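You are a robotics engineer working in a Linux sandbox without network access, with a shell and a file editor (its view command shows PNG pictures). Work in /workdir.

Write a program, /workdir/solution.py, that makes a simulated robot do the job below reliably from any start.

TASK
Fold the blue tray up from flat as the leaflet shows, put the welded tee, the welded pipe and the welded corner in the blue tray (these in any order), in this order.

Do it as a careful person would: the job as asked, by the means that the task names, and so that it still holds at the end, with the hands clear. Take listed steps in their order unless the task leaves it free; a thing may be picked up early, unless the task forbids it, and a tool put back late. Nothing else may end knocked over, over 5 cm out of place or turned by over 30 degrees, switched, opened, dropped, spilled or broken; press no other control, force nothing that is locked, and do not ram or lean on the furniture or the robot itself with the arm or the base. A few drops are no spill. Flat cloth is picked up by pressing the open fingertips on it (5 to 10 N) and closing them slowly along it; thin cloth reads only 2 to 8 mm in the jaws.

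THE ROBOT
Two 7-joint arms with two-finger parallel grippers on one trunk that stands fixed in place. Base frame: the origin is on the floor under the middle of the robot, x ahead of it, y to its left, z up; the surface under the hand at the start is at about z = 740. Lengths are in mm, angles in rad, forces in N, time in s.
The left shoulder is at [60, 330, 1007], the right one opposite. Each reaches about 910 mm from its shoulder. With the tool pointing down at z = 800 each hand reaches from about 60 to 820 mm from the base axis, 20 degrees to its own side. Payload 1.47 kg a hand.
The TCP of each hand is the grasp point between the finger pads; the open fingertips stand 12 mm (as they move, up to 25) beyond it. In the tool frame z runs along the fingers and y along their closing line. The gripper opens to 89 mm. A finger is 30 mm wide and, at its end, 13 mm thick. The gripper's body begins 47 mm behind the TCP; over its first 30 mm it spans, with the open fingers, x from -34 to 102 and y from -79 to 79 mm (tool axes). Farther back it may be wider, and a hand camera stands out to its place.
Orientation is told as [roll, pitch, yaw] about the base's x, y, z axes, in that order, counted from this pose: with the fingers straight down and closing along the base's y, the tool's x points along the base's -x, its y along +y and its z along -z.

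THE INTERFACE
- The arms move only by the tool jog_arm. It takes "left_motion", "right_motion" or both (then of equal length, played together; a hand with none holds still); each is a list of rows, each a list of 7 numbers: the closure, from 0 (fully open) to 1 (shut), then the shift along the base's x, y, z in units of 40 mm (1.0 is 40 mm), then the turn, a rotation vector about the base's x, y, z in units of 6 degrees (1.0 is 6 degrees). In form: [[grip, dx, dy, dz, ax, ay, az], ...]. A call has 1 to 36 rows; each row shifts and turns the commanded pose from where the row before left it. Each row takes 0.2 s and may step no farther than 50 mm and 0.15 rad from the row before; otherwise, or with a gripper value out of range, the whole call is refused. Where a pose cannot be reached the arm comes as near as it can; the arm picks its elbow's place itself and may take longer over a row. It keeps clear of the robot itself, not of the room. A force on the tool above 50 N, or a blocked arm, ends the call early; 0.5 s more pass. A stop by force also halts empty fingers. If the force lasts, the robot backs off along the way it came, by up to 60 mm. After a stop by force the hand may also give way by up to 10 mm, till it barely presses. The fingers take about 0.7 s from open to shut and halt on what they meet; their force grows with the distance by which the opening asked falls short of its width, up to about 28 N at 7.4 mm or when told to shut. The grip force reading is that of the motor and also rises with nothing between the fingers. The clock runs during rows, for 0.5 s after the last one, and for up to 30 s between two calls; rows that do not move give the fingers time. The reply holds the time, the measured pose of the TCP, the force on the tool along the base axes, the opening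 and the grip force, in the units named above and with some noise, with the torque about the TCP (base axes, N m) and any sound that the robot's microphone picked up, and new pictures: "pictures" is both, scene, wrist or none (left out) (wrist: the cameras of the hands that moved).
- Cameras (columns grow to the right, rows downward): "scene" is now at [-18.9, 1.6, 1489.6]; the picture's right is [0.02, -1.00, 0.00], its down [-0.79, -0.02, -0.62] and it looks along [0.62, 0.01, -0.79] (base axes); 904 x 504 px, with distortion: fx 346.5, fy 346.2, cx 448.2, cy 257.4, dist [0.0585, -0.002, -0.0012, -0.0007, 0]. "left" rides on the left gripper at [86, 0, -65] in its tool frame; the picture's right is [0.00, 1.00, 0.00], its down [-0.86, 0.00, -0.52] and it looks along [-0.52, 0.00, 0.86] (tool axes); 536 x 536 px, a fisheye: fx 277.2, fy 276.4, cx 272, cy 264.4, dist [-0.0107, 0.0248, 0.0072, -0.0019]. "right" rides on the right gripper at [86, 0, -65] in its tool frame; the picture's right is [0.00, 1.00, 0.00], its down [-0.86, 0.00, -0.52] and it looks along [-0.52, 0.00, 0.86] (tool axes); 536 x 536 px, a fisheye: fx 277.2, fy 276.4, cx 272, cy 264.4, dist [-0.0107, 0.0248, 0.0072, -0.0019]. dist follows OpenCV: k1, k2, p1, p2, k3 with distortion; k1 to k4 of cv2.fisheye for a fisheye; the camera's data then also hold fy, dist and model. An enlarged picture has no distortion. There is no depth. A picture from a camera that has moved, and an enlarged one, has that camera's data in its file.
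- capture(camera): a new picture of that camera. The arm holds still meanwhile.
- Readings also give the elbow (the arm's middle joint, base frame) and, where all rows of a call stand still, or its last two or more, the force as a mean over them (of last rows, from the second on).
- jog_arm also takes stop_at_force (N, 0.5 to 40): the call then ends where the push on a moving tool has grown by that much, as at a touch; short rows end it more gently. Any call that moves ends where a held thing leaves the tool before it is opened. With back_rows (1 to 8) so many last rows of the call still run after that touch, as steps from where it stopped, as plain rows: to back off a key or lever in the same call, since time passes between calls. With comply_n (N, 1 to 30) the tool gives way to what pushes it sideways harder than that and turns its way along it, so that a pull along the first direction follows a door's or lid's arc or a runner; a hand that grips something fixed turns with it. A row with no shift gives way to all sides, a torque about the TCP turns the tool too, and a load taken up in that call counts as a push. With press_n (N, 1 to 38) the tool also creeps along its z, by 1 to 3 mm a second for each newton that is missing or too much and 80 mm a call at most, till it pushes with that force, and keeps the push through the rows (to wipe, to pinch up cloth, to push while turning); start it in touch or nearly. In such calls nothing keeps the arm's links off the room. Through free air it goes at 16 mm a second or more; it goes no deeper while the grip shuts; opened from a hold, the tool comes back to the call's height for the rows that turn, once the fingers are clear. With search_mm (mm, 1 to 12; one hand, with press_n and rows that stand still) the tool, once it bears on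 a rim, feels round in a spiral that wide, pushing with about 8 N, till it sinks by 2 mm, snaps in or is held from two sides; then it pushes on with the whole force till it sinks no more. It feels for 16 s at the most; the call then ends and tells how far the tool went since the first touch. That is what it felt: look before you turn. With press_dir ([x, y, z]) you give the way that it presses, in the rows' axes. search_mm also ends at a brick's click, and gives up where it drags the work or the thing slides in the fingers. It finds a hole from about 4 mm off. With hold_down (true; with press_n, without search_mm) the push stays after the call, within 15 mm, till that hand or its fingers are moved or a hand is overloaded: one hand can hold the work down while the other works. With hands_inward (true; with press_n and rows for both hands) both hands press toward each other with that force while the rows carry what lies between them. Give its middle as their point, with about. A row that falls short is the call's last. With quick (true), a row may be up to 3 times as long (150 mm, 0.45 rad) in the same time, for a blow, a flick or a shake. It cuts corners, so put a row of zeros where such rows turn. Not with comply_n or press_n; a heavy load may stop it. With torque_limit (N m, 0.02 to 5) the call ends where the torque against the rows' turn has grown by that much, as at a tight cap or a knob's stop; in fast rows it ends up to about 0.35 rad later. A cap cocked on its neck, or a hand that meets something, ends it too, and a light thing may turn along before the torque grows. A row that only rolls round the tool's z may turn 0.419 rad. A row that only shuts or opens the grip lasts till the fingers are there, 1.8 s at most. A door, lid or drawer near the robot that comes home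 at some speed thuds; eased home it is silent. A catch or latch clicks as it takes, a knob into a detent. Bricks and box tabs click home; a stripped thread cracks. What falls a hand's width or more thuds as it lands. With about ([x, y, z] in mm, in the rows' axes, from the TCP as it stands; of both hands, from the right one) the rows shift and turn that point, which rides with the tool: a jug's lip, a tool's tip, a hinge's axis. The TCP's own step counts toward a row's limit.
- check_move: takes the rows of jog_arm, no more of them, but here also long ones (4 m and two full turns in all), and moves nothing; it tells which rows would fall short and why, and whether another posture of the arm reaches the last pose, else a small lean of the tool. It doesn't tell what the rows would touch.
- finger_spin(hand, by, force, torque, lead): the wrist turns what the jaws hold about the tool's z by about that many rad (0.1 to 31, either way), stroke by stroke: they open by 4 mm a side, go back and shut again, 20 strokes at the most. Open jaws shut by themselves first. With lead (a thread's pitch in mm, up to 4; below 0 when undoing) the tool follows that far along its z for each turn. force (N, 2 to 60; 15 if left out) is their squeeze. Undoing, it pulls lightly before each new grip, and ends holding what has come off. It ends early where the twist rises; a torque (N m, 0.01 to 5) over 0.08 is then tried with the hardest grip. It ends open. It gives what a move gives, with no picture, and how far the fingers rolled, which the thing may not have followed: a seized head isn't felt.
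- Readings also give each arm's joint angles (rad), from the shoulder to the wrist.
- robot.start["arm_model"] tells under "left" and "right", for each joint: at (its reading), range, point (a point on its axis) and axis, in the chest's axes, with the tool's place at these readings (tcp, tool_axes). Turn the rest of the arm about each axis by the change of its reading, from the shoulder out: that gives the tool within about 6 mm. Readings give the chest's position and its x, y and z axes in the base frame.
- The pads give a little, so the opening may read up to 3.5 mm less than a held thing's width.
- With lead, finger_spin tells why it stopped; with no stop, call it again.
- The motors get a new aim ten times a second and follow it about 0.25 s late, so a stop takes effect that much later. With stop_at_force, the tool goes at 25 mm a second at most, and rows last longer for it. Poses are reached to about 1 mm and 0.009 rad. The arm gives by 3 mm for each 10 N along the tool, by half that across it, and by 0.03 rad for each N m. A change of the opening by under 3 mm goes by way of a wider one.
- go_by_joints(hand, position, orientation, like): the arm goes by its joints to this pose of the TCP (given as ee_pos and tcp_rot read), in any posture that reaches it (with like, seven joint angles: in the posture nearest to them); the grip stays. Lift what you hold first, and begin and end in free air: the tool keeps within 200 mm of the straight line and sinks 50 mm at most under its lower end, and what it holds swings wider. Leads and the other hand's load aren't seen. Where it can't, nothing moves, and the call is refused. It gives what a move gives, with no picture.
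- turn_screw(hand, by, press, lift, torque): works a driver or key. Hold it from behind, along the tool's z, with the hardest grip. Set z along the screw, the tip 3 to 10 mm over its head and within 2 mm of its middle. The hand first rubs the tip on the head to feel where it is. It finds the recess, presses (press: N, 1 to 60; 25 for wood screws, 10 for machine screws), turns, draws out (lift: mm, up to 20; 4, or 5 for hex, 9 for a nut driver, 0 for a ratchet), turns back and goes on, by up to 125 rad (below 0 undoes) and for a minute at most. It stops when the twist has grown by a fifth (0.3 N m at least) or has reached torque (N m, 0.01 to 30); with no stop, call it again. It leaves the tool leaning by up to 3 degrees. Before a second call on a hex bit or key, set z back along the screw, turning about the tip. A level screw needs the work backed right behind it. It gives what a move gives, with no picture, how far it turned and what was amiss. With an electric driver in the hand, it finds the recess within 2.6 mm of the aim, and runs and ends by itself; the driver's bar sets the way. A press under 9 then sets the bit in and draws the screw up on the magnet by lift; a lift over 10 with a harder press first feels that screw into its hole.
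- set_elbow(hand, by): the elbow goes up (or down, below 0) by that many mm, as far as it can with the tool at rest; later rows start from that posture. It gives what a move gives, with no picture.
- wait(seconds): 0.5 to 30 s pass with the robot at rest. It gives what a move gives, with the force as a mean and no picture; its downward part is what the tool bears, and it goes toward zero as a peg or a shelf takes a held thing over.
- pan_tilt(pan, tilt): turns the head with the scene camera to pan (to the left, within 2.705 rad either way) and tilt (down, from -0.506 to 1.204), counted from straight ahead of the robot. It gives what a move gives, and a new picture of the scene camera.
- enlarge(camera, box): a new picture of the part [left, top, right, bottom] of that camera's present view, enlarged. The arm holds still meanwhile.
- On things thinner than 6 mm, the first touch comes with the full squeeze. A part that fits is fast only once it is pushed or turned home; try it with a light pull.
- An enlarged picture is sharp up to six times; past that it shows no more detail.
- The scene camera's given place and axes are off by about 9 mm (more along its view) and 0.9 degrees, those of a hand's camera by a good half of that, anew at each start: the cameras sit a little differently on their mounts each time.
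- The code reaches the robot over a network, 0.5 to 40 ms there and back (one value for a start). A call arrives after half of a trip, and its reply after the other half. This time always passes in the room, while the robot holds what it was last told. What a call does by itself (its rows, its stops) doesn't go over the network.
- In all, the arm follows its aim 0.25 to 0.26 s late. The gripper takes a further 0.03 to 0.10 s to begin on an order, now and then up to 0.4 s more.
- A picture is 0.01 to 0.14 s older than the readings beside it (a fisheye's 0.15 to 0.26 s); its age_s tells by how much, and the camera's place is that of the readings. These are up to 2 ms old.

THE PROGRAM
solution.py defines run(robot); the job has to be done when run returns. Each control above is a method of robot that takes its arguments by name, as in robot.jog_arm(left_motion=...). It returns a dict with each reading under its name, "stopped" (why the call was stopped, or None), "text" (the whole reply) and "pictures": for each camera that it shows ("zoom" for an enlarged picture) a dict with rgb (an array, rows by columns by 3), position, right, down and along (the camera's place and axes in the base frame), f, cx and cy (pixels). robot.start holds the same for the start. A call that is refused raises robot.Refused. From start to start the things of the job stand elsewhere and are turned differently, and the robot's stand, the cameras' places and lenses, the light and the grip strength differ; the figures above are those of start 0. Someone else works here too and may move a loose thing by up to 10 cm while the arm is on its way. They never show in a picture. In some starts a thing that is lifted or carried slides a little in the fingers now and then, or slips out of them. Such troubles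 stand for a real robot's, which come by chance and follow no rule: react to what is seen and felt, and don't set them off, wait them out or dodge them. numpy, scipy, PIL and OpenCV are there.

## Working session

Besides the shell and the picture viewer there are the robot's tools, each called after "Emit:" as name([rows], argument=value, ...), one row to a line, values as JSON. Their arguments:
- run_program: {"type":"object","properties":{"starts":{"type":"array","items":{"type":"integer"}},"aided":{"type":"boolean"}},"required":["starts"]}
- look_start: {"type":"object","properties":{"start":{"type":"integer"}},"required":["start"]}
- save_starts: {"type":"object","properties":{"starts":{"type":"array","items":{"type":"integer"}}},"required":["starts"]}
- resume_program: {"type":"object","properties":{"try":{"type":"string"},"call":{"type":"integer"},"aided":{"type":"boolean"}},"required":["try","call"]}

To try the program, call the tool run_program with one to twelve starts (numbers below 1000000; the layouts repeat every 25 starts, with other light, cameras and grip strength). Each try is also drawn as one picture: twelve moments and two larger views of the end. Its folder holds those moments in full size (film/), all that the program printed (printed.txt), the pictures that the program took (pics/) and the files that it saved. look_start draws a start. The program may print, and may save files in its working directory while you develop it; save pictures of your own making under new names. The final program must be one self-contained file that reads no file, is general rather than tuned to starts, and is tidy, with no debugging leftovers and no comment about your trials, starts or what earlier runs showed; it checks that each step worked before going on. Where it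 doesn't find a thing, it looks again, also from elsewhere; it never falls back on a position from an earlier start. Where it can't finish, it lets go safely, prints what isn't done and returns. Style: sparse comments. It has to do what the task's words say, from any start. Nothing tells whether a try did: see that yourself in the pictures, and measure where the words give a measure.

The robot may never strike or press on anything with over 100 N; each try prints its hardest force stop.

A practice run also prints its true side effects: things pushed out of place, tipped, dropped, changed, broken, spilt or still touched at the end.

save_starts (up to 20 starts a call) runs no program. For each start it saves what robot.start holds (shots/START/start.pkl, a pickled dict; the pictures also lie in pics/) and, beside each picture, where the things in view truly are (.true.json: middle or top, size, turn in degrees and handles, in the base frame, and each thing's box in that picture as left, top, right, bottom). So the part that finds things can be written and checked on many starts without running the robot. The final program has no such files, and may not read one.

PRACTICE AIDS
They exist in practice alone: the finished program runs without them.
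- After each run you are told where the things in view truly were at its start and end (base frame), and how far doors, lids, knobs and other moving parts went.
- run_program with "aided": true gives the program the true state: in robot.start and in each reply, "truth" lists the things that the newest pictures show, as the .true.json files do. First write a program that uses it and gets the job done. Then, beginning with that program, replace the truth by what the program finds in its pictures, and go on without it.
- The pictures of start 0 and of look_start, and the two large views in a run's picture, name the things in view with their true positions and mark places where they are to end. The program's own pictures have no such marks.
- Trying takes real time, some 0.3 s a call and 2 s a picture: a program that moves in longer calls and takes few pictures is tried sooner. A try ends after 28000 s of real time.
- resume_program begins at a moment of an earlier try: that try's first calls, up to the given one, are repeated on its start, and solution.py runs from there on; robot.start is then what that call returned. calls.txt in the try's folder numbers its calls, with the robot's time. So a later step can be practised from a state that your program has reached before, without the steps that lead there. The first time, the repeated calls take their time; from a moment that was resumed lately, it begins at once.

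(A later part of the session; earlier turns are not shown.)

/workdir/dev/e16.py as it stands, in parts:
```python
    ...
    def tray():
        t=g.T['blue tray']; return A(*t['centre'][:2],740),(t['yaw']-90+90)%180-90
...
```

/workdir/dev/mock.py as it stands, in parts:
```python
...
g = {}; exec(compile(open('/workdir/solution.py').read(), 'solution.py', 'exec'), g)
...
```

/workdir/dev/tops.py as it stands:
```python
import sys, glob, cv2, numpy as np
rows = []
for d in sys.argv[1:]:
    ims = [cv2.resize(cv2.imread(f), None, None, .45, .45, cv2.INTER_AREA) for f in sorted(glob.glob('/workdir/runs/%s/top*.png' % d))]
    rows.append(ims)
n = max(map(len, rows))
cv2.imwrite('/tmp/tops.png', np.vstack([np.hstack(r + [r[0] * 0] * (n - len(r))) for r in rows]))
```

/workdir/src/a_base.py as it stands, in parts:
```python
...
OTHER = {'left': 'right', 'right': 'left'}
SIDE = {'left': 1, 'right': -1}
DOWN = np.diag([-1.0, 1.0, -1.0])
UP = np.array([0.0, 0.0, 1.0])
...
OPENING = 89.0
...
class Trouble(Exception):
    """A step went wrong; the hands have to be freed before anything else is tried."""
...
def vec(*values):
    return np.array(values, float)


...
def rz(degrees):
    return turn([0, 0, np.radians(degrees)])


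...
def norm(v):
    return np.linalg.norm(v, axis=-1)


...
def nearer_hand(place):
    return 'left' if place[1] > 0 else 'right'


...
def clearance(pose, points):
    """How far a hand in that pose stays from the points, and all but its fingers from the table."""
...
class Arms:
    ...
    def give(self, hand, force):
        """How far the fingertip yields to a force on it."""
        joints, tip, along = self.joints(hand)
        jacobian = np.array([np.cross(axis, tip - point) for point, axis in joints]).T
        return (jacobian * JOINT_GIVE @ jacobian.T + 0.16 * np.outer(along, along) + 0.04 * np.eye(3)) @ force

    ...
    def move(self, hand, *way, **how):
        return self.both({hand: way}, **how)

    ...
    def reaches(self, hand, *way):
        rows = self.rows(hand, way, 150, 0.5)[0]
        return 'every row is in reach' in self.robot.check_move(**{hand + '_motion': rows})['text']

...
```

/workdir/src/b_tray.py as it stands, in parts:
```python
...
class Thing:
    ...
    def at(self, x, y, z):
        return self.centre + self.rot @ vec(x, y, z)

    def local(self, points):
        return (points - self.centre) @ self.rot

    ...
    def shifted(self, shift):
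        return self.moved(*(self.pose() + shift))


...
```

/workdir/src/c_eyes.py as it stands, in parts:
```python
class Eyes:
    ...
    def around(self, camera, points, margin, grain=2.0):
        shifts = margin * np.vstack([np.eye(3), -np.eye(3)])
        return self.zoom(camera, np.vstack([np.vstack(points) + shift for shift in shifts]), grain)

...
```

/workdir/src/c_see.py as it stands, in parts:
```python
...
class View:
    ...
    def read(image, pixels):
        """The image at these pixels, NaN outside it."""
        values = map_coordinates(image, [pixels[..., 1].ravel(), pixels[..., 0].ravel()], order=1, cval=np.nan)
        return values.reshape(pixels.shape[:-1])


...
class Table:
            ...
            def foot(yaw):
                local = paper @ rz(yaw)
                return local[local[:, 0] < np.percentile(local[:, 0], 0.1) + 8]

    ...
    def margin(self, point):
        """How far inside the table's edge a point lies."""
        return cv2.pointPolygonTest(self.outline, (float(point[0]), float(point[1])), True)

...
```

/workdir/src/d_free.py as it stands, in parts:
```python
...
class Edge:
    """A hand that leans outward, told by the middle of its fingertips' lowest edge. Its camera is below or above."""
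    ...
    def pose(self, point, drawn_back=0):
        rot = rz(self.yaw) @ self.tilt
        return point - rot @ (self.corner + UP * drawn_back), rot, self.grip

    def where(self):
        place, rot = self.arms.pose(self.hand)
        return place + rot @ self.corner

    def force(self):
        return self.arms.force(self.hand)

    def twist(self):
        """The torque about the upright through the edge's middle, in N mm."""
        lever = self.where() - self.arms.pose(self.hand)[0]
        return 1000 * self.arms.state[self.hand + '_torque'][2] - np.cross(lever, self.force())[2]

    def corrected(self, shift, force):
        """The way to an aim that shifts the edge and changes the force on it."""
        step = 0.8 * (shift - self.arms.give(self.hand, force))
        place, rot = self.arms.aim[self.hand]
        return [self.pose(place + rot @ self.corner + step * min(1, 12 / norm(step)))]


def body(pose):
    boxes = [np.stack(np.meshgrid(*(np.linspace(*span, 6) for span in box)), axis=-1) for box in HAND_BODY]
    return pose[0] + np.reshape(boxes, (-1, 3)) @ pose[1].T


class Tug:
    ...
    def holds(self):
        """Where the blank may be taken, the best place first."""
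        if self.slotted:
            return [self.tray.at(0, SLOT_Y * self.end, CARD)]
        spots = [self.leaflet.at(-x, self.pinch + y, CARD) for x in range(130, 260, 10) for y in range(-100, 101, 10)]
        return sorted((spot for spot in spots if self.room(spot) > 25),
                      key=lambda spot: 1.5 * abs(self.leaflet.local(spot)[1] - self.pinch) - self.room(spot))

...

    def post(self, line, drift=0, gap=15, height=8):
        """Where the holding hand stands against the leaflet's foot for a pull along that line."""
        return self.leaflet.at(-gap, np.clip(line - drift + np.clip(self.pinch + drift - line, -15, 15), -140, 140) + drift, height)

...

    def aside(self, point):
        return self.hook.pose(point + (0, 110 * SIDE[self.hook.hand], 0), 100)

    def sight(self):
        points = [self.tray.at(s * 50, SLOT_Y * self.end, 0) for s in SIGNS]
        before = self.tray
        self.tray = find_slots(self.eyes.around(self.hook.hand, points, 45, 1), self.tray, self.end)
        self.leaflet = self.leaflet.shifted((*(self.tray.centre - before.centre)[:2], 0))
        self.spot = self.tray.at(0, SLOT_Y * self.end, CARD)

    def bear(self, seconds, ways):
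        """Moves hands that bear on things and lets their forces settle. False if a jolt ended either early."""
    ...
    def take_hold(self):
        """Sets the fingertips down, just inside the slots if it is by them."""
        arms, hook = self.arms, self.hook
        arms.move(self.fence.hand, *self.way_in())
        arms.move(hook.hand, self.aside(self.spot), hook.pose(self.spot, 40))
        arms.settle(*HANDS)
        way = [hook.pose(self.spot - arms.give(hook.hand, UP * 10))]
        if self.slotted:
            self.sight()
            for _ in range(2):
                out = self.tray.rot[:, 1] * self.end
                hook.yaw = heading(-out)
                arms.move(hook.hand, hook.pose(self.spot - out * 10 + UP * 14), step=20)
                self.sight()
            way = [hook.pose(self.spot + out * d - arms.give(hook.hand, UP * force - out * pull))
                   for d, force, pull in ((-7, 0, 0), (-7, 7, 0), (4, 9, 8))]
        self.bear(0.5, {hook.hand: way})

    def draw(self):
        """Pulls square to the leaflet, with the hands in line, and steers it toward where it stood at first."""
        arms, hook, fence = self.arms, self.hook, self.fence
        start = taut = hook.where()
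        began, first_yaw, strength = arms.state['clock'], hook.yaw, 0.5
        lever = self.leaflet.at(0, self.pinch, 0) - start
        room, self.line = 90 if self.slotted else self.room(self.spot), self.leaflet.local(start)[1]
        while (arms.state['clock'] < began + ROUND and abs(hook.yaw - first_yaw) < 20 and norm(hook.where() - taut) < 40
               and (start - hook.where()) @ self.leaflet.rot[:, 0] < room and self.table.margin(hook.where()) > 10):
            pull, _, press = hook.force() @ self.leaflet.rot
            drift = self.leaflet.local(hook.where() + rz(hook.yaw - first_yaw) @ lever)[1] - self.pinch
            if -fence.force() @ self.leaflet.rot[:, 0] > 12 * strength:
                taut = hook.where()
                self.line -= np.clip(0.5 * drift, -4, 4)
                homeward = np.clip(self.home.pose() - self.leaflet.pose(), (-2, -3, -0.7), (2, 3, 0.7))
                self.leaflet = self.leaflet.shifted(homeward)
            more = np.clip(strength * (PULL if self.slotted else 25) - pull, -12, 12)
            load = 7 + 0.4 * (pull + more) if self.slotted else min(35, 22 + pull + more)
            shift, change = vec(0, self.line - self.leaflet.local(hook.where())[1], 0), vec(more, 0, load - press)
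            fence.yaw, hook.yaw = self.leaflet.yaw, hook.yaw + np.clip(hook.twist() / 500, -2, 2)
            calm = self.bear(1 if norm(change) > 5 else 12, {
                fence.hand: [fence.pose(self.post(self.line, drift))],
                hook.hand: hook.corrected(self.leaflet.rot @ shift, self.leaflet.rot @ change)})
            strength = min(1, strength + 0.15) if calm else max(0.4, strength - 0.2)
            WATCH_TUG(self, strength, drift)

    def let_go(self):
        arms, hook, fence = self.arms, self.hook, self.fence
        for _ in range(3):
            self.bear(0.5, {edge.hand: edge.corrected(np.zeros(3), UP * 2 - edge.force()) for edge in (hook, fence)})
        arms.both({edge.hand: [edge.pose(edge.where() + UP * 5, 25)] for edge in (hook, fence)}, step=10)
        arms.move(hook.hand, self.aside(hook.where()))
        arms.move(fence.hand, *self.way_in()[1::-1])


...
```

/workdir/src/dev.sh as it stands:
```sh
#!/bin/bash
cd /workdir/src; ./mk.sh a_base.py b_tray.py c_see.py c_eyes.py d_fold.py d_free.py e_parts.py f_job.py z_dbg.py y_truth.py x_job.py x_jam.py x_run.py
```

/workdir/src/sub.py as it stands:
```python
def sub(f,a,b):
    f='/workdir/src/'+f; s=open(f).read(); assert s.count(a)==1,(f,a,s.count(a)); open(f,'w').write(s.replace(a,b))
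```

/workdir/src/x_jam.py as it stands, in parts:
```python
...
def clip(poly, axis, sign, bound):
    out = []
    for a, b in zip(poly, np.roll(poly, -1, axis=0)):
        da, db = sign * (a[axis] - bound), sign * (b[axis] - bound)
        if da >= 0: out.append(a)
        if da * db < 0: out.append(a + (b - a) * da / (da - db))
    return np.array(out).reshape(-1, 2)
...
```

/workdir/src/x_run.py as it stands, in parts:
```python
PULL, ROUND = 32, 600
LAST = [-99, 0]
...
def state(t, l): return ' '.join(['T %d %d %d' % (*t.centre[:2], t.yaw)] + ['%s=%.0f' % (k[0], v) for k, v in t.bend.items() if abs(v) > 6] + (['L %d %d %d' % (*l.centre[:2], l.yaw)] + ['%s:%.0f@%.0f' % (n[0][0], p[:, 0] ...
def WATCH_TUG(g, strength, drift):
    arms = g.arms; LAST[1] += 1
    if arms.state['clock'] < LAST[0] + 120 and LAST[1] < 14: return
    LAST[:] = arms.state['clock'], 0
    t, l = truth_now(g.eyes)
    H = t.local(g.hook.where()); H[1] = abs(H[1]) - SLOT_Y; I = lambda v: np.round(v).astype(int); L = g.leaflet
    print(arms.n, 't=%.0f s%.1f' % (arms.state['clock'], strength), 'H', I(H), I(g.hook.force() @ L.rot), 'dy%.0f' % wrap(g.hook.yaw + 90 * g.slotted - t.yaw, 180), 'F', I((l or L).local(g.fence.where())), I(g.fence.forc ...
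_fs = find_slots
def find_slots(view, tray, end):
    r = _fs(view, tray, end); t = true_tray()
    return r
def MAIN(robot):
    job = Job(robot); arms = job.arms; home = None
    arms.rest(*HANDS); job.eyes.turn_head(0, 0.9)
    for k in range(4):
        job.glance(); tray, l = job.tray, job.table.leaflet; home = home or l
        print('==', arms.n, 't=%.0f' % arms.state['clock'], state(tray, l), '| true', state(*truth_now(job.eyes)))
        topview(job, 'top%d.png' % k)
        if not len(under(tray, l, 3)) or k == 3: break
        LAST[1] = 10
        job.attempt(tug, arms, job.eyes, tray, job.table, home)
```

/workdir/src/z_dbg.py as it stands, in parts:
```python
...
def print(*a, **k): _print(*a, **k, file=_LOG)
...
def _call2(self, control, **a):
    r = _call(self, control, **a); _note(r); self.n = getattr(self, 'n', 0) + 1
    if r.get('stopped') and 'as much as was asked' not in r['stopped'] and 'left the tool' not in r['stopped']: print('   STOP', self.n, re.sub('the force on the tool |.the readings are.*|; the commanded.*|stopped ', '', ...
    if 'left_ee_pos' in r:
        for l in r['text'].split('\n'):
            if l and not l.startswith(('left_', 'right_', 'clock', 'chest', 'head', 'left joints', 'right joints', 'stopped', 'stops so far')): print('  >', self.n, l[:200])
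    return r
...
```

Emit:
run_program(starts=[9,22,0,8], aided=true)

```text
start 9: the program ran to its end; ended at 489 s after 225 calls; force stops 0; side effects: none; picture: runs/089_start9/film.png
truly, at the start (base frame, mm): blue tray middle [564.0, 167.0, 742.0], turned -134.0 degrees; welded tee middle [512.0, 396.0, 758.0], turned -21.0 degrees; blue tray inside top [566.0, 165.0, 744.0], turned -134.0 degrees; welded pipe middle [649.0, -130.0, 760.0], turned -80.0 degrees; welded corner middle [604.0, -58.0, 758.0], turned -148.0 degrees; blue tray left front ear middle [588.0, 332.0, 742.0], turned to -0.0 degrees (shut 90.0, open 0.0); blue tray right inner wall middle [418.0, 17.0, 742.0], turned to -0.0 degrees (shut 90.0, open 0.0); blue tray front wall middle [493.0, 236.0, 742.0], turned to 0.8 degrees (shut 90.0, open 0.0); blue tray right back ear middle [539.0, 3.0, 745.0], turned to -0.0 degrees (shut 90.0, open 0.0); blue tray right wall top middle [442.0, 42.0, 742.0], turned to -0.0 degrees (shut 90.0, open 0.0); blue tray right outer wall middle [466.0, 67.0, 742.0], turned to 0.1 degrees (shut 90.0, open 0.0); blue tray left outer wall middle [661.0, 268.0, 744.0], turned to 2.7 degrees (shut 90.0, open 0.0); blue tray left wall top middle [685.0, 293.0, 745.0], turned to -0.6 degrees (shut 90.0, open 0.0); blue tray left inner wall middle [709.0, 318.0, 746.0], turned to -1.3 degrees (shut 90.0, open 0.0); blue tray right front ear middle [400.0, 138.0, 742.0], turned to 0.4 degrees (shut 90.0, open 0.0); blue tray back wall middle [634.0, 99.0, 745.0], turned to 2.2 degrees (shut 90.0, open 0.0)
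truly, at the end (base frame, mm): blue tray middle [474.0, 193.0, 742.0], turned -154.0 degrees; welded tee middle [512.0, 396.0, 758.0], turned -21.0 degrees; blue tray inside top [476.0, 189.0, 743.0], turned -154.0 degrees; welded pipe middle [649.0, -130.0, 760.0], turned -80.0 degrees; welded corner middle [606.0, -59.0, 758.0], turned -144.0 degrees; blue tray left front ear middle [553.0, 338.0, 742.0], turned to 0.0 degrees (shut 90.0, open 0.0); blue tray front wall middle [432.0, 281.0, 742.0], turned to -0.3 degrees (shut 90.0, open 0.0); blue tray left outer wall middle [600.0, 254.0, 742.0], turned to 1.0 degrees (shut 90.0, open 0.0); blue tray left wall top middle [632.0, 269.0, 743.0], turned to 0.4 degrees (shut 90.0, open 0.0); blue tray right front ear middle [311.0, 221.0, 742.0], turned to 0.1 degrees (shut 90.0, open 0.0); blue tray left inner wall middle [663.0, 284.0, 744.0], turned to 0.3 degrees (shut 90.0, open 0.0); long apron middle [604.0, -751.0, 767.0], turned 0.0 degrees; blue tray right outer wall middle [348.0, 131.0, 742.0], turned to -0.0 degrees (shut 90.0, open 0.0); blue tray left back ear middle [638.0, 164.0, 742.0], turned to 0.0 degrees (shut 90.0, open 0.0); long apron middle [604.0, -797.0, 767.0], turned 0.0 degrees; blue tray back wall middle [517.0, 104.0, 742.0], turned to 0.4 degrees (shut 90.0, open 0.0)
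truly, parts that move: blue tray left front ear turns from 90 (shut) to 0 (open) degrees: -0 at the start, -0 to 0.3 on the way, 0 at the end; blue tray right inner wall turns from 90 (shut) to 0 (open) degrees: -0 at the start, -0 to 0.8 on the way, 0.5 at the end; blue tray front wall turns from 90 (shut) to 0 (open) degrees: 0.8 at the start, -0.3 to 0.8 on the way, -0.3 at the end; blue tray right back ear turns from 90 (shut) to 0 (open) degrees: -0 at the start, -0.1 to 0.9 on the way, 0.7 at the end; blue tray right wall top turns from 90 (shut) to 0 (open) degrees: -0 at the start, -0.6 to 0.8 on the way, -0.4 at the end; blue tray right outer wall turns from 90 (shut) to 0 (open) degrees: 0.1 at the start, -0.1 to 1.1 on the way, -0 at the end; blue tray left outer wall turns from 90 (shut) to 0 (open) degrees: 2.7 at the start, -0.2 to 3.1 on the way, 1 at the end; blue tray left wall top turns from 90 (shut) to 0 (open) degrees: -0.6 at the start, -0.9 to 1.3 on the way, 0.4 at the end
== 213 t=480 T 478 185 -64 L 765 82 29 i:37@183 | true T 474 193 -64

start 22: the program ran to its end; ended at 417 s after 213 calls; force stops 6, the hardest at 50 N; side effects: none; picture: runs/089_start22/film.png
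truly, at the start (base frame, mm): blue tray middle [597.0, 22.0, 743.0], turned -138.0 degrees; welded tee middle [548.0, 405.0, 758.0], turned -66.0 degrees; blue tray inside top [599.0, 19.0, 745.0], turned -138.0 degrees; welded pipe middle [683.0, -272.0, 760.0], turned 153.0 degrees; welded corner middle [650.0, -200.0, 758.0], turned -83.0 degrees; blue tray left front ear middle [632.0, 184.0, 741.0], turned to 0.0 degrees (shut 90.0, open 0.0); blue tray front wall middle [531.0, 95.0, 741.0], turned to 1.6 degrees (shut 90.0, open 0.0); blue tray left outer wall middle [700.0, 116.0, 744.0], turned to 0.5 degrees (shut 90.0, open 0.0); blue tray left wall top middle [726.0, 139.0, 744.0], turned to 1.0 degrees (shut 90.0, open 0.0); blue tray left inner wall middle [752.0, 162.0, 746.0], turned to 1.0 degrees (shut 90.0, open 0.0); blue tray right front ear middle [432.0, 3.0, 742.0], turned to 0.1 degrees (shut 90.0, open 0.0); blue tray right inner wall middle [441.0, -118.0, 743.0], turned to 0.0 degrees (shut 90.0, open 0.0); blue tray left back ear middle [761.0, 41.0, 746.0], turned to 1.1 degrees (shut 90.0, open 0.0); blue tray right wall top middle [467.0, -95.0, 743.0], turned to 0.0 degrees (shut 90.0, open 0.0); blue tray back wall middle [662.0, -51.0, 746.0], turned to -1.0 degrees (shut 90.0, open 0.0); blue tray right outer wall middle [493.0, -72.0, 743.0], turned to -0.0 degrees (shut 90.0, open 0.0)
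truly, at the end (base frame, mm): blue tray middle [412.0, 106.0, 742.0], turned -125.0 degrees; welded tee middle [525.0, 414.0, 758.0], turned -91.0 degrees; blue tray inside top [415.0, 104.0, 744.0], turned -125.0 degrees; welded pipe middle [683.0, -272.0, 760.0], turned 153.0 degrees; welded corner middle [650.0, -200.0, 758.0], turned -83.0 degrees; blue tray left front ear middle [410.0, 272.0, 743.0], turned to -0.0 degrees (shut 90.0, open 0.0); blue tray left inner wall middle [532.0, 277.0, 744.0], turned to 0.4 degrees (shut 90.0, open 0.0); blue tray left wall top middle [512.0, 249.0, 743.0], turned to 0.6 degrees (shut 90.0, open 0.0); long apron middle [604.0, -651.0, 767.0], turned 0.0 degrees; blue tray left outer wall middle [492.0, 221.0, 743.0], turned to 0.8 degrees (shut 90.0, open 0.0); long apron middle [604.0, -697.0, 767.0], turned 0.0 degrees; leaflet middle [738.0, 297.0, 873.0], turned -14.0 degrees; long rib middle [604.0, -743.0, 767.0], turned 0.0 degrees; blue tray front wall middle [331.0, 162.0, 743.0], turned to -0.1 degrees (shut 90.0, open 0.0); blue tray left back ear middle [568.0, 161.0, 742.0], turned to 0.1 degrees (shut 90.0, open 0.0); long rib middle [604.0, -789.0, 767.0], turned 0.0 degrees
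truly, parts that move: blue tray left front ear turns from 90 (shut) to 0 (open) degrees: 0 at the start, 0 to 0 on the way, -0 at the end; blue tray front wall turns from 90 (shut) to 0 (open) degrees: 1.6 at the start, -0.1 to 1.6 on the way, -0.1 at the end; blue tray left outer wall turns from 90 (shut) to 0 (open) degrees: 0.5 at the start, -0 to 1.7 on the way, 0.8 at the end; blue tray left wall top turns from 90 (shut) to 0 (open) degrees: 1 at the start, -0.1 to 1 on the way, 0.6 at the end; blue tray left inner wall turns from 90 (shut) to 0 (open) degrees: 1 at the start, -0.4 to 1 on the way, 0.4 at the end; blue tray right front ear turns from 90 (shut) to 0 (open) degrees: 0.1 at the start, 0 to 1 on the way, 0.2 at the end; blue tray right inner wall turns from 90 (shut) to 0 (open) degrees: 0 at the start, 0 to 0 on the way, -0 at the end; blue tray left back ear turns from 90 (shut) to 0 (open) degrees: 1.1 at the start, -1 to 2.1 on the way, 0.1 at the end
== 201 t=397 T 419 105 -34 L 536 341 -13 f:42@-191 w:100@-201 e:109@-160 o:66@-141 s:65@-104 i:83@-70 | true T 412 106 -35 L 715 205 76 i:63@172

start 0: the program ran to its end; ended at 521 s after 215 calls; force stops 7, the hardest at 50 N; side effects: none; picture: runs/089_start0/film.png
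truly, at the start (base frame, mm): blue tray middle [618.0, -36.0, 743.0], turned 74.0 degrees; welded tee middle [564.0, 298.0, 758.0], turned 31.0 degrees; blue tray inside top [614.0, -35.0, 744.0], turned 74.0 degrees; welded pipe middle [548.0, -401.0, 760.0], turned -156.0 degrees; welded corner middle [609.0, -439.0, 758.0], turned -97.0 degrees; blue tray right back ear middle [562.0, 120.0, 742.0], turned to 0.4 degrees (shut 90.0, open 0.0); blue tray back wall middle [524.0, -9.0, 742.0], turned to 0.0 degrees (shut 90.0, open 0.0); blue tray right outer wall middle [656.0, 99.0, 742.0], turned to 0.2 degrees (shut 90.0, open 0.0); blue tray right wall top middle [666.0, 133.0, 742.0], turned to 0.0 degrees (shut 90.0, open 0.0); blue tray left back ear middle [488.0, -139.0, 743.0], turned to -0.0 degrees (shut 90.0, open 0.0); blue tray right inner wall middle [675.0, 166.0, 742.0], turned to 0.0 degrees (shut 90.0, open 0.0); blue tray left inner wall middle [561.0, -237.0, 744.0], turned to -0.0 degrees (shut 90.0, open 0.0); blue tray left outer wall middle [580.0, -171.0, 744.0], turned to -0.3 degrees (shut 90.0, open 0.0); blue tray right front ear middle [748.0, 68.0, 743.0], turned to 1.5 degrees (shut 90.0, open 0.0); blue tray left wall top middle [571.0, -204.0, 744.0], turned to -0.0 degrees (shut 90.0, open 0.0); blue tray front wall middle [713.0, -62.0, 743.0], turned to 0.3 degrees (shut 90.0, open 0.0)
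truly, at the end (base frame, mm): blue tray middle [453.0, 161.0, 743.0], turned 55.0 degrees; welded tee middle [517.0, 368.0, 758.0], turned 52.0 degrees; blue tray inside top [450.0, 163.0, 744.0], turned 55.0 degrees; welded pipe middle [548.0, -401.0, 760.0], turned -156.0 degrees; welded corner middle [609.0, -439.0, 758.0], turned -97.0 degrees; blue tray right back ear middle [450.0, 327.0, 744.0], turned to 0.3 degrees (shut 90.0, open 0.0); blue tray right inner wall middle [572.0, 333.0, 749.0], turned to -0.1 degrees (shut 90.0, open 0.0); blue tray right wall top middle [553.0, 305.0, 747.0], turned to 0.2 degrees (shut 90.0, open 0.0); blue tray right outer wall middle [533.0, 276.0, 745.0], turned to 2.7 degrees (shut 90.0, open 0.0); blue tray back wall middle [372.0, 217.0, 743.0], turned to 0.2 degrees (shut 90.0, open 0.0); blue tray right front ear middle [609.0, 217.0, 744.0], turned to 0.1 degrees (shut 90.0, open 0.0); long apron middle [604.0, -751.0, 767.0], turned 0.0 degrees; long apron middle [604.0, -797.0, 767.0], turned 0.0 degrees; blue tray front wall middle [534.0, 105.0, 743.0], turned to 0.5 degrees (shut 90.0, open 0.0)
truly, parts that move: blue tray right back ear turns from 90 (shut) to 0 (open) degrees: 0.4 at the start, -0.3 to 1.3 on the way, 0.3 at the end; blue tray back wall turns from 90 (shut) to 0 (open) degrees: 0 at the start, -0.3 to 1 on the way, 0.2 at the end; blue tray right outer wall turns from 90 (shut) to 0 (open) degrees: 0.2 at the start, -1 to 5.3 on the way, 2.7 at the end; blue tray right wall top turns from 90 (shut) to 0 (open) degrees: 0 at the start, -0.3 to 0.6 on the way, 0.2 at the end; blue tray left back ear turns from 90 (shut) to 0 (open) degrees: -0 at the start, -0 to 1.6 on the way, 0.3 at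 the end; blue tray right inner wall turns from 90 (shut) to 0 (open) degrees: 0 at the start, -0.3 to 0.5 on the way, -0.1 at the end; blue tray left inner wall turns from 90 (shut) to 0 (open) degrees: -0 at the start, -0.1 to 0.2 on the way, 0.1 at the end; blue tray left outer wall turns from 90 (shut) to 0 (open) degrees: -0.3 at the start, -0.3 to 1.6 on the way, 0.3 at the end
== 202 t=512 T 452 161 -34 L 646 43 -14 | true T 453 161 -35

start 8: the program ran to its end; ended at 237 s after 160 calls; force stops 5, the hardest at 50 N; side effects: none; picture: runs/089_start8/film.png
truly, at the start (base frame, mm): blue tray middle [591.0, 93.0, 747.0], turned 152.0 degrees; welded tee middle [625.0, 297.0, 758.0], turned -92.0 degrees; blue tray inside top [589.0, 89.0, 748.0], turned 152.0 degrees; welded pipe middle [433.0, -477.0, 760.0], turned 106.0 degrees; welded corner middle [765.0, -255.0, 758.0], turned 69.0 degrees; blue tray right wall top middle [436.0, 174.0, 753.0], turned to -0.1 degrees (shut 90.0, open 0.0); blue tray right inner wall middle [406.0, 190.0, 754.0], turned to -0.0 degrees (shut 90.0, open 0.0); blue tray right outer wall middle [467.0, 157.0, 752.0], turned to -0.5 degrees (shut 90.0, open 0.0); blue tray right back ear middle [426.0, 69.0, 751.0], turned to 0.1 degrees (shut 90.0, open 0.0); blue tray right front ear middle [516.0, 241.0, 752.0], turned to -0.2 degrees (shut 90.0, open 0.0); blue tray back wall middle [545.0, 6.0, 746.0], turned to 0.5 degrees (shut 90.0, open 0.0); blue tray front wall middle [636.0, 180.0, 747.0], turned to -1.7 degrees (shut 90.0, open 0.0); blue tray left back ear middle [665.0, -56.0, 742.0], turned to 2.0 degrees (shut 90.0, open 0.0)
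truly, at the end (base frame, mm): blue tray middle [496.0, 99.0, 744.0], turned 157.0 degrees; welded tee middle [625.0, 297.0, 758.0], turned -92.0 degrees; blue tray inside top [495.0, 95.0, 746.0], turned 157.0 degrees; welded pipe middle [433.0, -477.0, 760.0], turned 106.0 degrees; welded corner middle [765.0, -255.0, 758.0], turned 69.0 degrees; blue tray right front ear middle [411.0, 241.0, 747.0], turned to 0.1 degrees (shut 90.0, open 0.0); blue tray front wall middle [535.0, 189.0, 745.0], turned to -1.8 degrees (shut 90.0, open 0.0); blue tray right inner wall middle [304.0, 182.0, 747.0], turned to -0.1 degrees (shut 90.0, open 0.0); blue tray right wall top middle [336.0, 168.0, 747.0], turned to -0.1 degrees (shut 90.0, open 0.0); blue tray right outer wall middle [368.0, 154.0, 747.0], turned to -0.4 degrees (shut 90.0, open 0.0)
truly, parts that move: blue tray right wall top turns from 90 (shut) to 0 (open) degrees: -0.1 at the start, -0.5 to 1 on the way, -0.1 at the end; blue tray right inner wall turns from 90 (shut) to 0 (open) degrees: -0 at the start, -0.4 to -0 on the way, -0.1 at the end; blue tray right outer wall turns from 90 (shut) to 0 (open) degrees: -0.5 at the start, -1.6 to 0.8 on the way, -0.4 at the end; blue tray right back ear turns from 90 (shut) to 0 (open) degrees: 0.1 at the start, -0.9 to 1.8 on the way, -0.1 at the end; blue tray right front ear turns from 90 (shut) to 0 (open) degrees: -0.2 at the start, -0.2 to 0.7 on the way, 0.1 at the end; blue tray back wall turns from 90 (shut) to 0 (open) degrees: 0.5 at the start, 0.2 to 1 on the way, 0.2 at the end; blue tray front wall turns from 90 (shut) to 0 (open) degrees: -1.7 at the start, -1.9 to -1.3 on the way, -1.8 at the end; blue tray left back ear turns from 90 (shut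) to 0 (open) degrees: 2 at the start, 0.5 to 2 on the way, 1.2 at the end
== 149 t=228 T 500 88 66 ear=-36 L 666 17 7 w:2@148 e:35@102 o:27@51 s:32@34 i:80@-15 | true T 496 99 67
```

```bash
cd /workdir; for s in 9 22 0 8; do echo "--- $s"; cut -c1-190 runs/089_start$s/log.txt | grep -v '>> ' | sed 's/ hand): passed its limit at 50 N//'; done; python3 dev/tops.py 089_start9 089_start22 089_start0 089_start8
```

```text
--- 9
== 11 t=16 T 562 163 -44 ear=-17 L 750 97 5 e:16@94 i:38@192 | true T 564 167 -44
24 t=47 s0.7 H [-5  1  1] [ 7  2 18] dy1 F [-16  31  10] [-13   0   6] e10 d0 T 562 151 -45 L 750 82 6 e:20@98 i:43@191
== 68 t=102 T 568 138 -43 ear=-19 L 752 73 3 e:17@94 i:37@192 | true T 570 142 -43
87 t=140 s1.0 H [-9  1 -1] [22 -2 25] dy-0 F [-14  25  12] [-15  -2   9] e-31 d-3 T 564 126 -43 L 745 61 4 e:22@99 i:39@193
115 t=240 s1.0 H [-9  2  0] [28 -3 21] dy1 F [-8 33 13] [-25  -5  12] e5 d-2 T 535 157 -47 L 737 82 10 e:14@99 i:47@191
== 157 t=344 T 498 172 -54 L 762 101 27 i:43@183 | true T 497 178 -54
170 t=375 s0.7 H [3 2 1] [ 7  0 14] dy0 F [-24 138   9] [-15   4   8] e40 d-0 T 489 172 -54
== 213 t=480 T 478 185 -64 L 765 82 29 i:37@183 | true T 474 193 -64
--- 22
== 11 t=15 T 588 38 -49 L 783 -12 7 e:13@67 i:45@175 | true T 591 28 -50
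24 t=43 s0.7 H [-3  2  1] [ 5 -2 21] dy1 F [-16  44   7] [-13   3   4] e45 d-0 T 580 23 -52 L 779 -37 8 e:11@75 i:47@175
52 t=112 s1.0 H [-9  2  0] [27 -2 23] dy0 F [-10  66   8] [-23  -6   7] e13 d-9 T 544 39 -58 L 775 -35 15 i:42@173
   STOP 75 in row 3 (right 
== 99 t=222 T 519 83 -51 L 811 70 44 i:39@169 | true T 514 81 -53
112 t=254 s0.7 H [-3  2  2] [ 5  0 11] dy0 F [-24 135  13] [-9 -2  3] e-16 d-0 T 511 84 -52
140 t=313 s1.0 H [-6  2 -1] [29  3 19] dy-0 F [-31 143  14] [-19   0   9] e17 d13 T 483 61 -51
   STOP 141 in row 1 (right 
   STOP 154 in row 2 (right 
   STOP 164 in row 2 (right 
166 t=361 s1.0 H [-6  1  1] [11  4 17] dy-3 F [-19  72   7] [-9 -4  2] e23 d68 T 464 47 -38 L 769 127 70 i:55@171
   STOP 169 in row 3 (right 
   STOP 174 in row 3 (right 
== 195 t=397 T 419 105 -34 L 536 341 -14 f:44@-191 w:102@-201 e:110@-159 o:67@-140 s:66@-104 i:83@-70 | true T 412 106 -35 L 715 205 76 i:63@172
tug: the leaflet is out of reach
== 201 t=397 T 419 105 -34 L 536 341 -13 f:42@-191 w:100@-201 e:109@-160 o:66@-141 s:65@-104 i:83@-70 | true T 412 106 -35 L 715 205 76 i:63@172
--- 0
== 11 t=13 T 614 -26 -15 ear=-21 L 750 -85 0 w:16@107 e:20@157 | true T 618 -36 -16
19 t=41 s0.7 H [-87 -55   2] [ 5  0 20] dy15 F [-17 131   8] [-1  1  0] e12 d-0 T 619 -35 -16 L 755 -97 0 w:18@110 e:23@162
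47 t=162 s1.0 H [-100  -64    1] [21  1 40] dy17 F [-16 134   6] [-16   4   5] e25 d-6 T 603 -37 -19 L 748 -104 1 w:14@114 e:22@160
== 79 t=222 T 592 -20 -20 ear=-29 L 736 -92 0 w:14@115 e:19@156 | true T 597 -32 -21
93 t=258 s1.0 H [-85 -61   1] [15 -3 40] dy21 F [-23 147   8] [0 0 0] e-10 d2 T 597 -31 -21 L 742 -106 0 w:14@117 e:23@162
121 t=367 s1.0 H [-92 -67   0] [23  1 38] dy22 F [-14 151   8] [-23   4   6] e13 d-0 T 578 -28 -22 L 731 -106 1 w:9@123 e:19@162
   STOP 127 (right 
   STOP 129 in row 3 (right 
   STOP 130 in row 3 (right 
   STOP 131 in row 3 (right 
== 151 t=432 T 549 95 -21 wall=-15 wall=-15 outer=-11 inner=12 L 644 31 -14 w:32@23 e:31@160 e:4@-86 | true T 506 138 -25
  > 156 left hand out of reach, approached as far as the arm can: row 11 (row 11: the arm would meet the other arm; short by 4.0 mm and 0.0 rad)
165 t=467 s1.0 H [  9 -24   1] [17  3 41] dy17 F [-16  11   9] [-1 -1  1] e-15 d-2 T 474 161 -32 L 645 42 -15
   STOP 168 in row 2 (left 
   STOP 175 in row 2 (left 
   STOP 182 in row 2 (left 
== 202 t=512 T 452 161 -34 L 646 43 -14 | true T 453 161 -35
--- 8
== 10 t=12 T 587 75 61 ear=-26 L 756 -20 5 e:35@109 o:21@65 s:25@51 i:72@-4 | true T 567 91 61
23 t=44 s0.7 H [-6  2  1] [ 4  2 21] dy-2 F [-18 142  10] [-5  0  3] e21 d0 T 552 94 63
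   STOP 26 in row 3 (left 
   STOP 29 in row 3 (left 
== 64 t=99 T 554 72 63 ear=-27 inner=-18 L 723 -11 5 e:35@105 o:22@59 s:26@44 i:74@-9 | true T 542 87 64
   STOP 77 (left 
83 t=135 s0.9 H [-24  26   2] [ 2 -3 10] dy-3 F [-15 139   7] [-2 -1  1] e22 d-1 T 531 97 66
== 107 t=164 T 522 80 64 ear=-33 inner=-13 L 688 0 6 w:1@151 e:35@104 o:26@55 s:30@38 i:78@-11 | true T 514 92 65
   STOP 121 (left 
127 t=202 s0.9 H [-8  5  2] [16  2 28] dy-5 F [-24 145  10] [-16   1   9] e20 d-3 T 495 100 68
   STOP 131 in row 2 (left 
== 149 t=228 T 500 88 66 ear=-36 L 666 17 7 w:2@148 e:35@102 o:27@51 s:32@34 i:80@-15 | true T 496 99 67
```

View /tmp/tops.png

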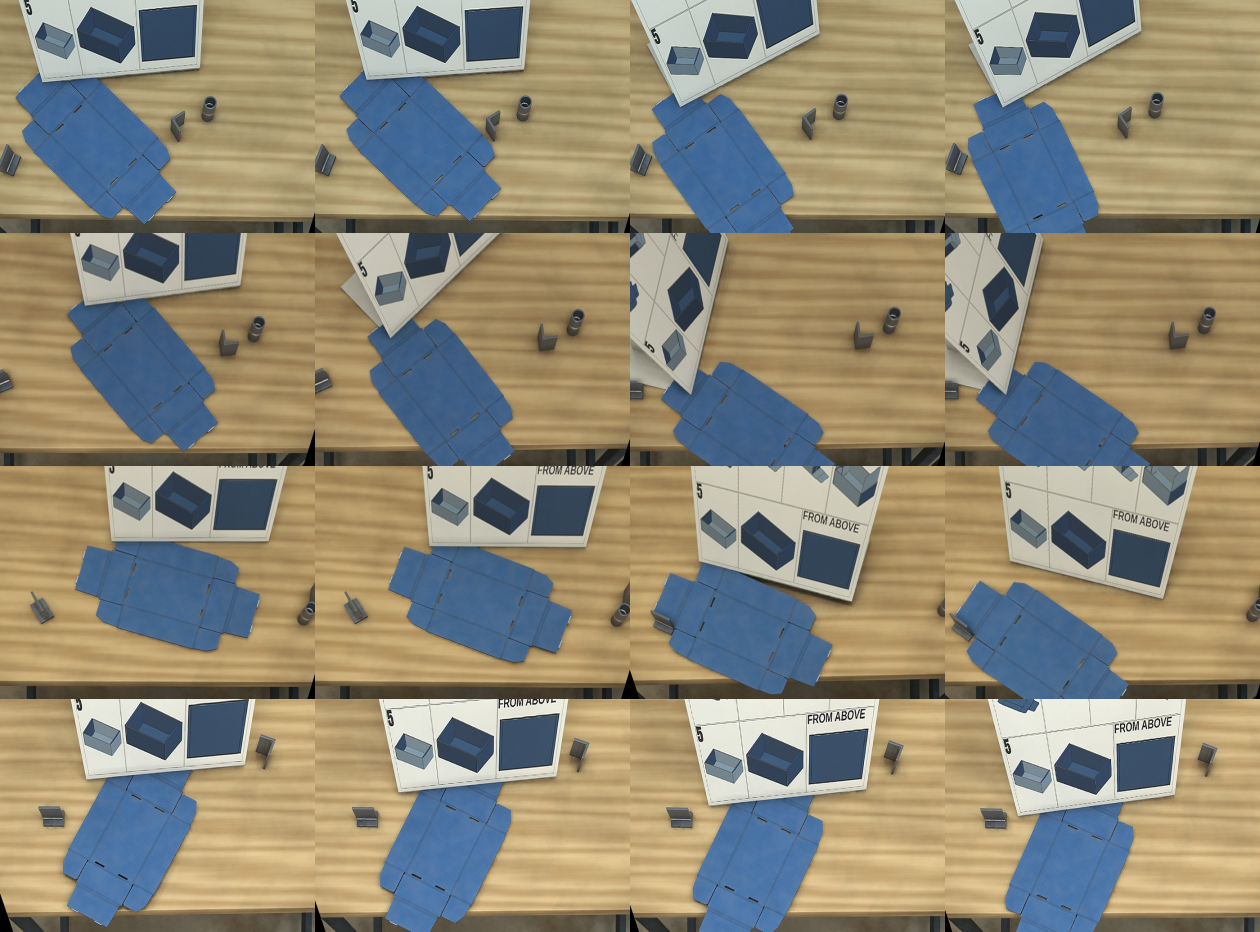

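```bash
cd /workdir/src; cp d_free.py ../dev/d_free_089.py; python3 - <<'E'
s = open('d_free.py').read()
a, b = s.index('    def post(self, line'), s.index('    def aside(self')
s = s[:a] + '''    def post(self, gap=0, height=14):
        """Where the holding hand stands at the leaflet's foot."""
        return self.leaflet.at(-gap, np.clip(self.pinch, -140, 140), height)

    def plan(self):
        arms, back = self.arms, self.leaflet.rot[:, 0]
        out = self.tray.rot[:, 1] * self.end if self.slotted else -back
        for self.spot in self.holds():
            first = nearer_hand(400 * out - self.post())
            for hand in first, OTHER[first]:
                self.hook = Edge(arms, hand, out, 22 if self.slotted else 30, 56)
                self.fence = Edge(arms, OTHER[hand], -back, 35, OPENING, False)
                if (clearance(self.hook.pose(self.spot), body(self.way_in()[-1])) > 18
                        and arms.reaches(self.fence.hand, *self.way_in(), self.fence.pose(self.post(-10)))):
                    return
        raise Trouble('the leaflet is out of reach')

    def way_in(self):
        side = SIDE[self.fence.hand]
        return [(vec(540, 330 * side, 960), rz(100 * side) @ DOWN, 0), *(self.fence.pose(self.post(30, z)) for z in (150, 16))]

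''' + s[b:]
s = s.replace('''        arms.move(self.fence.hand, *self.way_in())
        arms.move(hook.hand, self.aside(self.spot), hook.pose(self.spot, 40))
''', '''        arms.move(self.fence.hand, *self.way_in())
        back = self.leaflet.rot[:, 0] * np.clip(self.leaflet.local(self.home.at(0, self.pinch, 0))[0], 0, 30)
        self.leaflet, self.tray, self.spot = self.leaflet.shifted(back), self.tray.shifted(back), self.spot + back
        arms.move(self.fence.hand, self.fence.pose(self.post()), step=8)
        arms.move(hook.hand, self.aside(self.spot), hook.pose(self.spot, 40))
''')
s = s.replace('''        before = self.tray
        self.tray = find_slots(self.eyes.around(self.hook.hand, points, 45, 1), self.tray, self.end)
        self.leaflet = self.leaflet.shifted((*(self.tray.centre - before.centre)[:2], 0))
''', '''        self.tray = find_slots(self.eyes.around(self.hook.hand, points, 45, 1), self.tray, self.end)
''')
s = s.replace("((-7, 0, 0), (-7, 7, 0), (4, 9, 8))", "((-7, 0, 0), (-7, 7, 0), (2, 9, 3))")
a, b = s.index('    def draw(self)'), s.index('    def let_go(self')
s = s[:a] + '''    def draw(self):
        """Pulls as square to the leaflet as a line between the holding fingers allows, while the blank swings round."""
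        arms, hook, fence, axes = self.arms, self.hook, self.fence, self.leaflet.rot
        start = taut = hook.where()
        began, strength, room = arms.state['clock'], 0.5, 110 if self.slotted else self.room(self.spot)
        while (arms.state['clock'] < began + ROUND and norm(hook.where() - taut) < 40
               and (start - hook.where()) @ axes[:, 0] < room and self.table.margin(hook.where()) > 10):
            (pull, lateral, press), held = hook.force() @ axes, max(0, -fence.force() @ axes[:, 0])
            if held > 10 * strength:
                taut = hook.where()
            pull_to = pull + np.clip(strength * (PULL if self.slotted else 25) - pull, -12, 12)
            press_to = 7 + 0.4 * pull_to if self.slotted else min(35, 22 + pull_to)
            span, across, _ = (self.post() - hook.where()) @ axes
            lateral_to = pull_to * (across - np.clip(across, -25, 25)) / span
            if abs(self.leaflet.local(hook.where())[1] - self.pinch) < 25:
                lateral_to = np.clip(lateral, -3, 3)
            change = vec(pull_to - pull, np.clip(lateral_to - lateral, -6, 6), press_to - press)
            hook.yaw += np.clip(hook.twist() / 500, -2, 2)
            calm = self.bear(1 if norm(change) > 5 else 5 if norm(change) > 2.5 else 15, {
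                fence.hand: [fence.pose(self.post() - arms.give(fence.hand, axes @ vec(-0.6, 0, 0.55) * held))],
                hook.hand: hook.corrected(axes @ change)})
            strength = min(1, strength + 0.15) if calm else max(0.4, strength - 0.2)
            WATCH_TUG(self, strength)
        WATCH_TUG(self, strength, 'end slack %.0f run %.0f/%d edge %.0f' % (norm(hook.where() - taut), (start - hook.where()) @ axes[:, 0], room, self.table.margin(hook.where())))

''' + s[b:]
s = s.replace('''    def corrected(self, shift, force):
        """The way to an aim that shifts the edge and changes the force on it."""
        step = 0.8 * (shift - self.arms.give(self.hand, force))''', '''    def corrected(self, force):
        """The way to an aim that changes the force on the edge by so much."""
        step = -0.8 * self.arms.give(self.hand, force)''').replace("edge.corrected(np.zeros(3), UP", "edge.corrected(UP")
open('d_free.py', 'w').write(s)
E
export PYTHONPATH=/workdir/src; python3 - <<'E'
from sub import sub
sub('x_run.py', 'def WATCH_TUG(g, strength, drift):', "def WATCH_TUG(g, strength, end=''):")
sub('x_run.py', "LAST[1] < 14", "LAST[1] < 30 and not end")
sub('x_run.py', "'e%.0f d%.0f' % (g.fence.twist() / max(3, norm(g.fence.force())), drift), state(t, l))", "'e%.0f' % (g.fence.twist() / max(3, norm(g.fence.force()))), state(t, l), end)")
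sub('x_run.py', "LAST[1] = 10", "LAST[1] = 22")
sub('x_run.py', "PULL, ROUND = 32, 600", "PULL, ROUND = 32, 900")
sub('z_dbg.py', "print('   STOP', self.n, re.sub('the force on the tool |.the readings are.*|; the commanded.*|stopped ', '', r['stopped'])[:100])", "print('STOP' if 'passed its limit' in r['stopped'] else r['stopped'][:100], end=' ')")
E
./dev.sh; python3 ../dev/mock.py 088_start9 130 3; python3 ../dev/mock.py 088_start0 130 3
```

```text
Traceback (most recent call last):
  File "/workdir/src/../dev/mock.py", line 2, in <module>
    import sys, os, pickle, numpy as np, cv2
ModuleNotFoundError: No module named 'cv2'
Traceback (most recent call last):
  File "/workdir/src/../dev/mock.py", line 2, in <module>
    import sys, os, pickle, numpy as np, cv2
ModuleNotFoundError: No module named 'cv2'
```

```bash
cd /workdir/src; python3 ../dev/mock.py 088_start9 130 3; python3 ../dev/mock.py 088_start0 130 3
```

```text
89 t=82 s1.0 H [-46  72 -29] [23 -2 15] dy-1 F [  0 140  14] [-18   2  15] e1 T 564 167 -44 
107 t=100 s1.0 H [-70  90 -38] [-20   2  15] dy-1 F [  2 137  10] [-2  0 15] e1 T 564 167 -44 end slack 10 run 110/110 edge 12

>> 102 tug
122 t=106 s1.0 H [-99 -51 -39] [-3  0 15] dy16 F [  0 119  14] [ 6  0 15] e0 T 618 -36 -16 end slack 41 run 24/45 edge 165
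```

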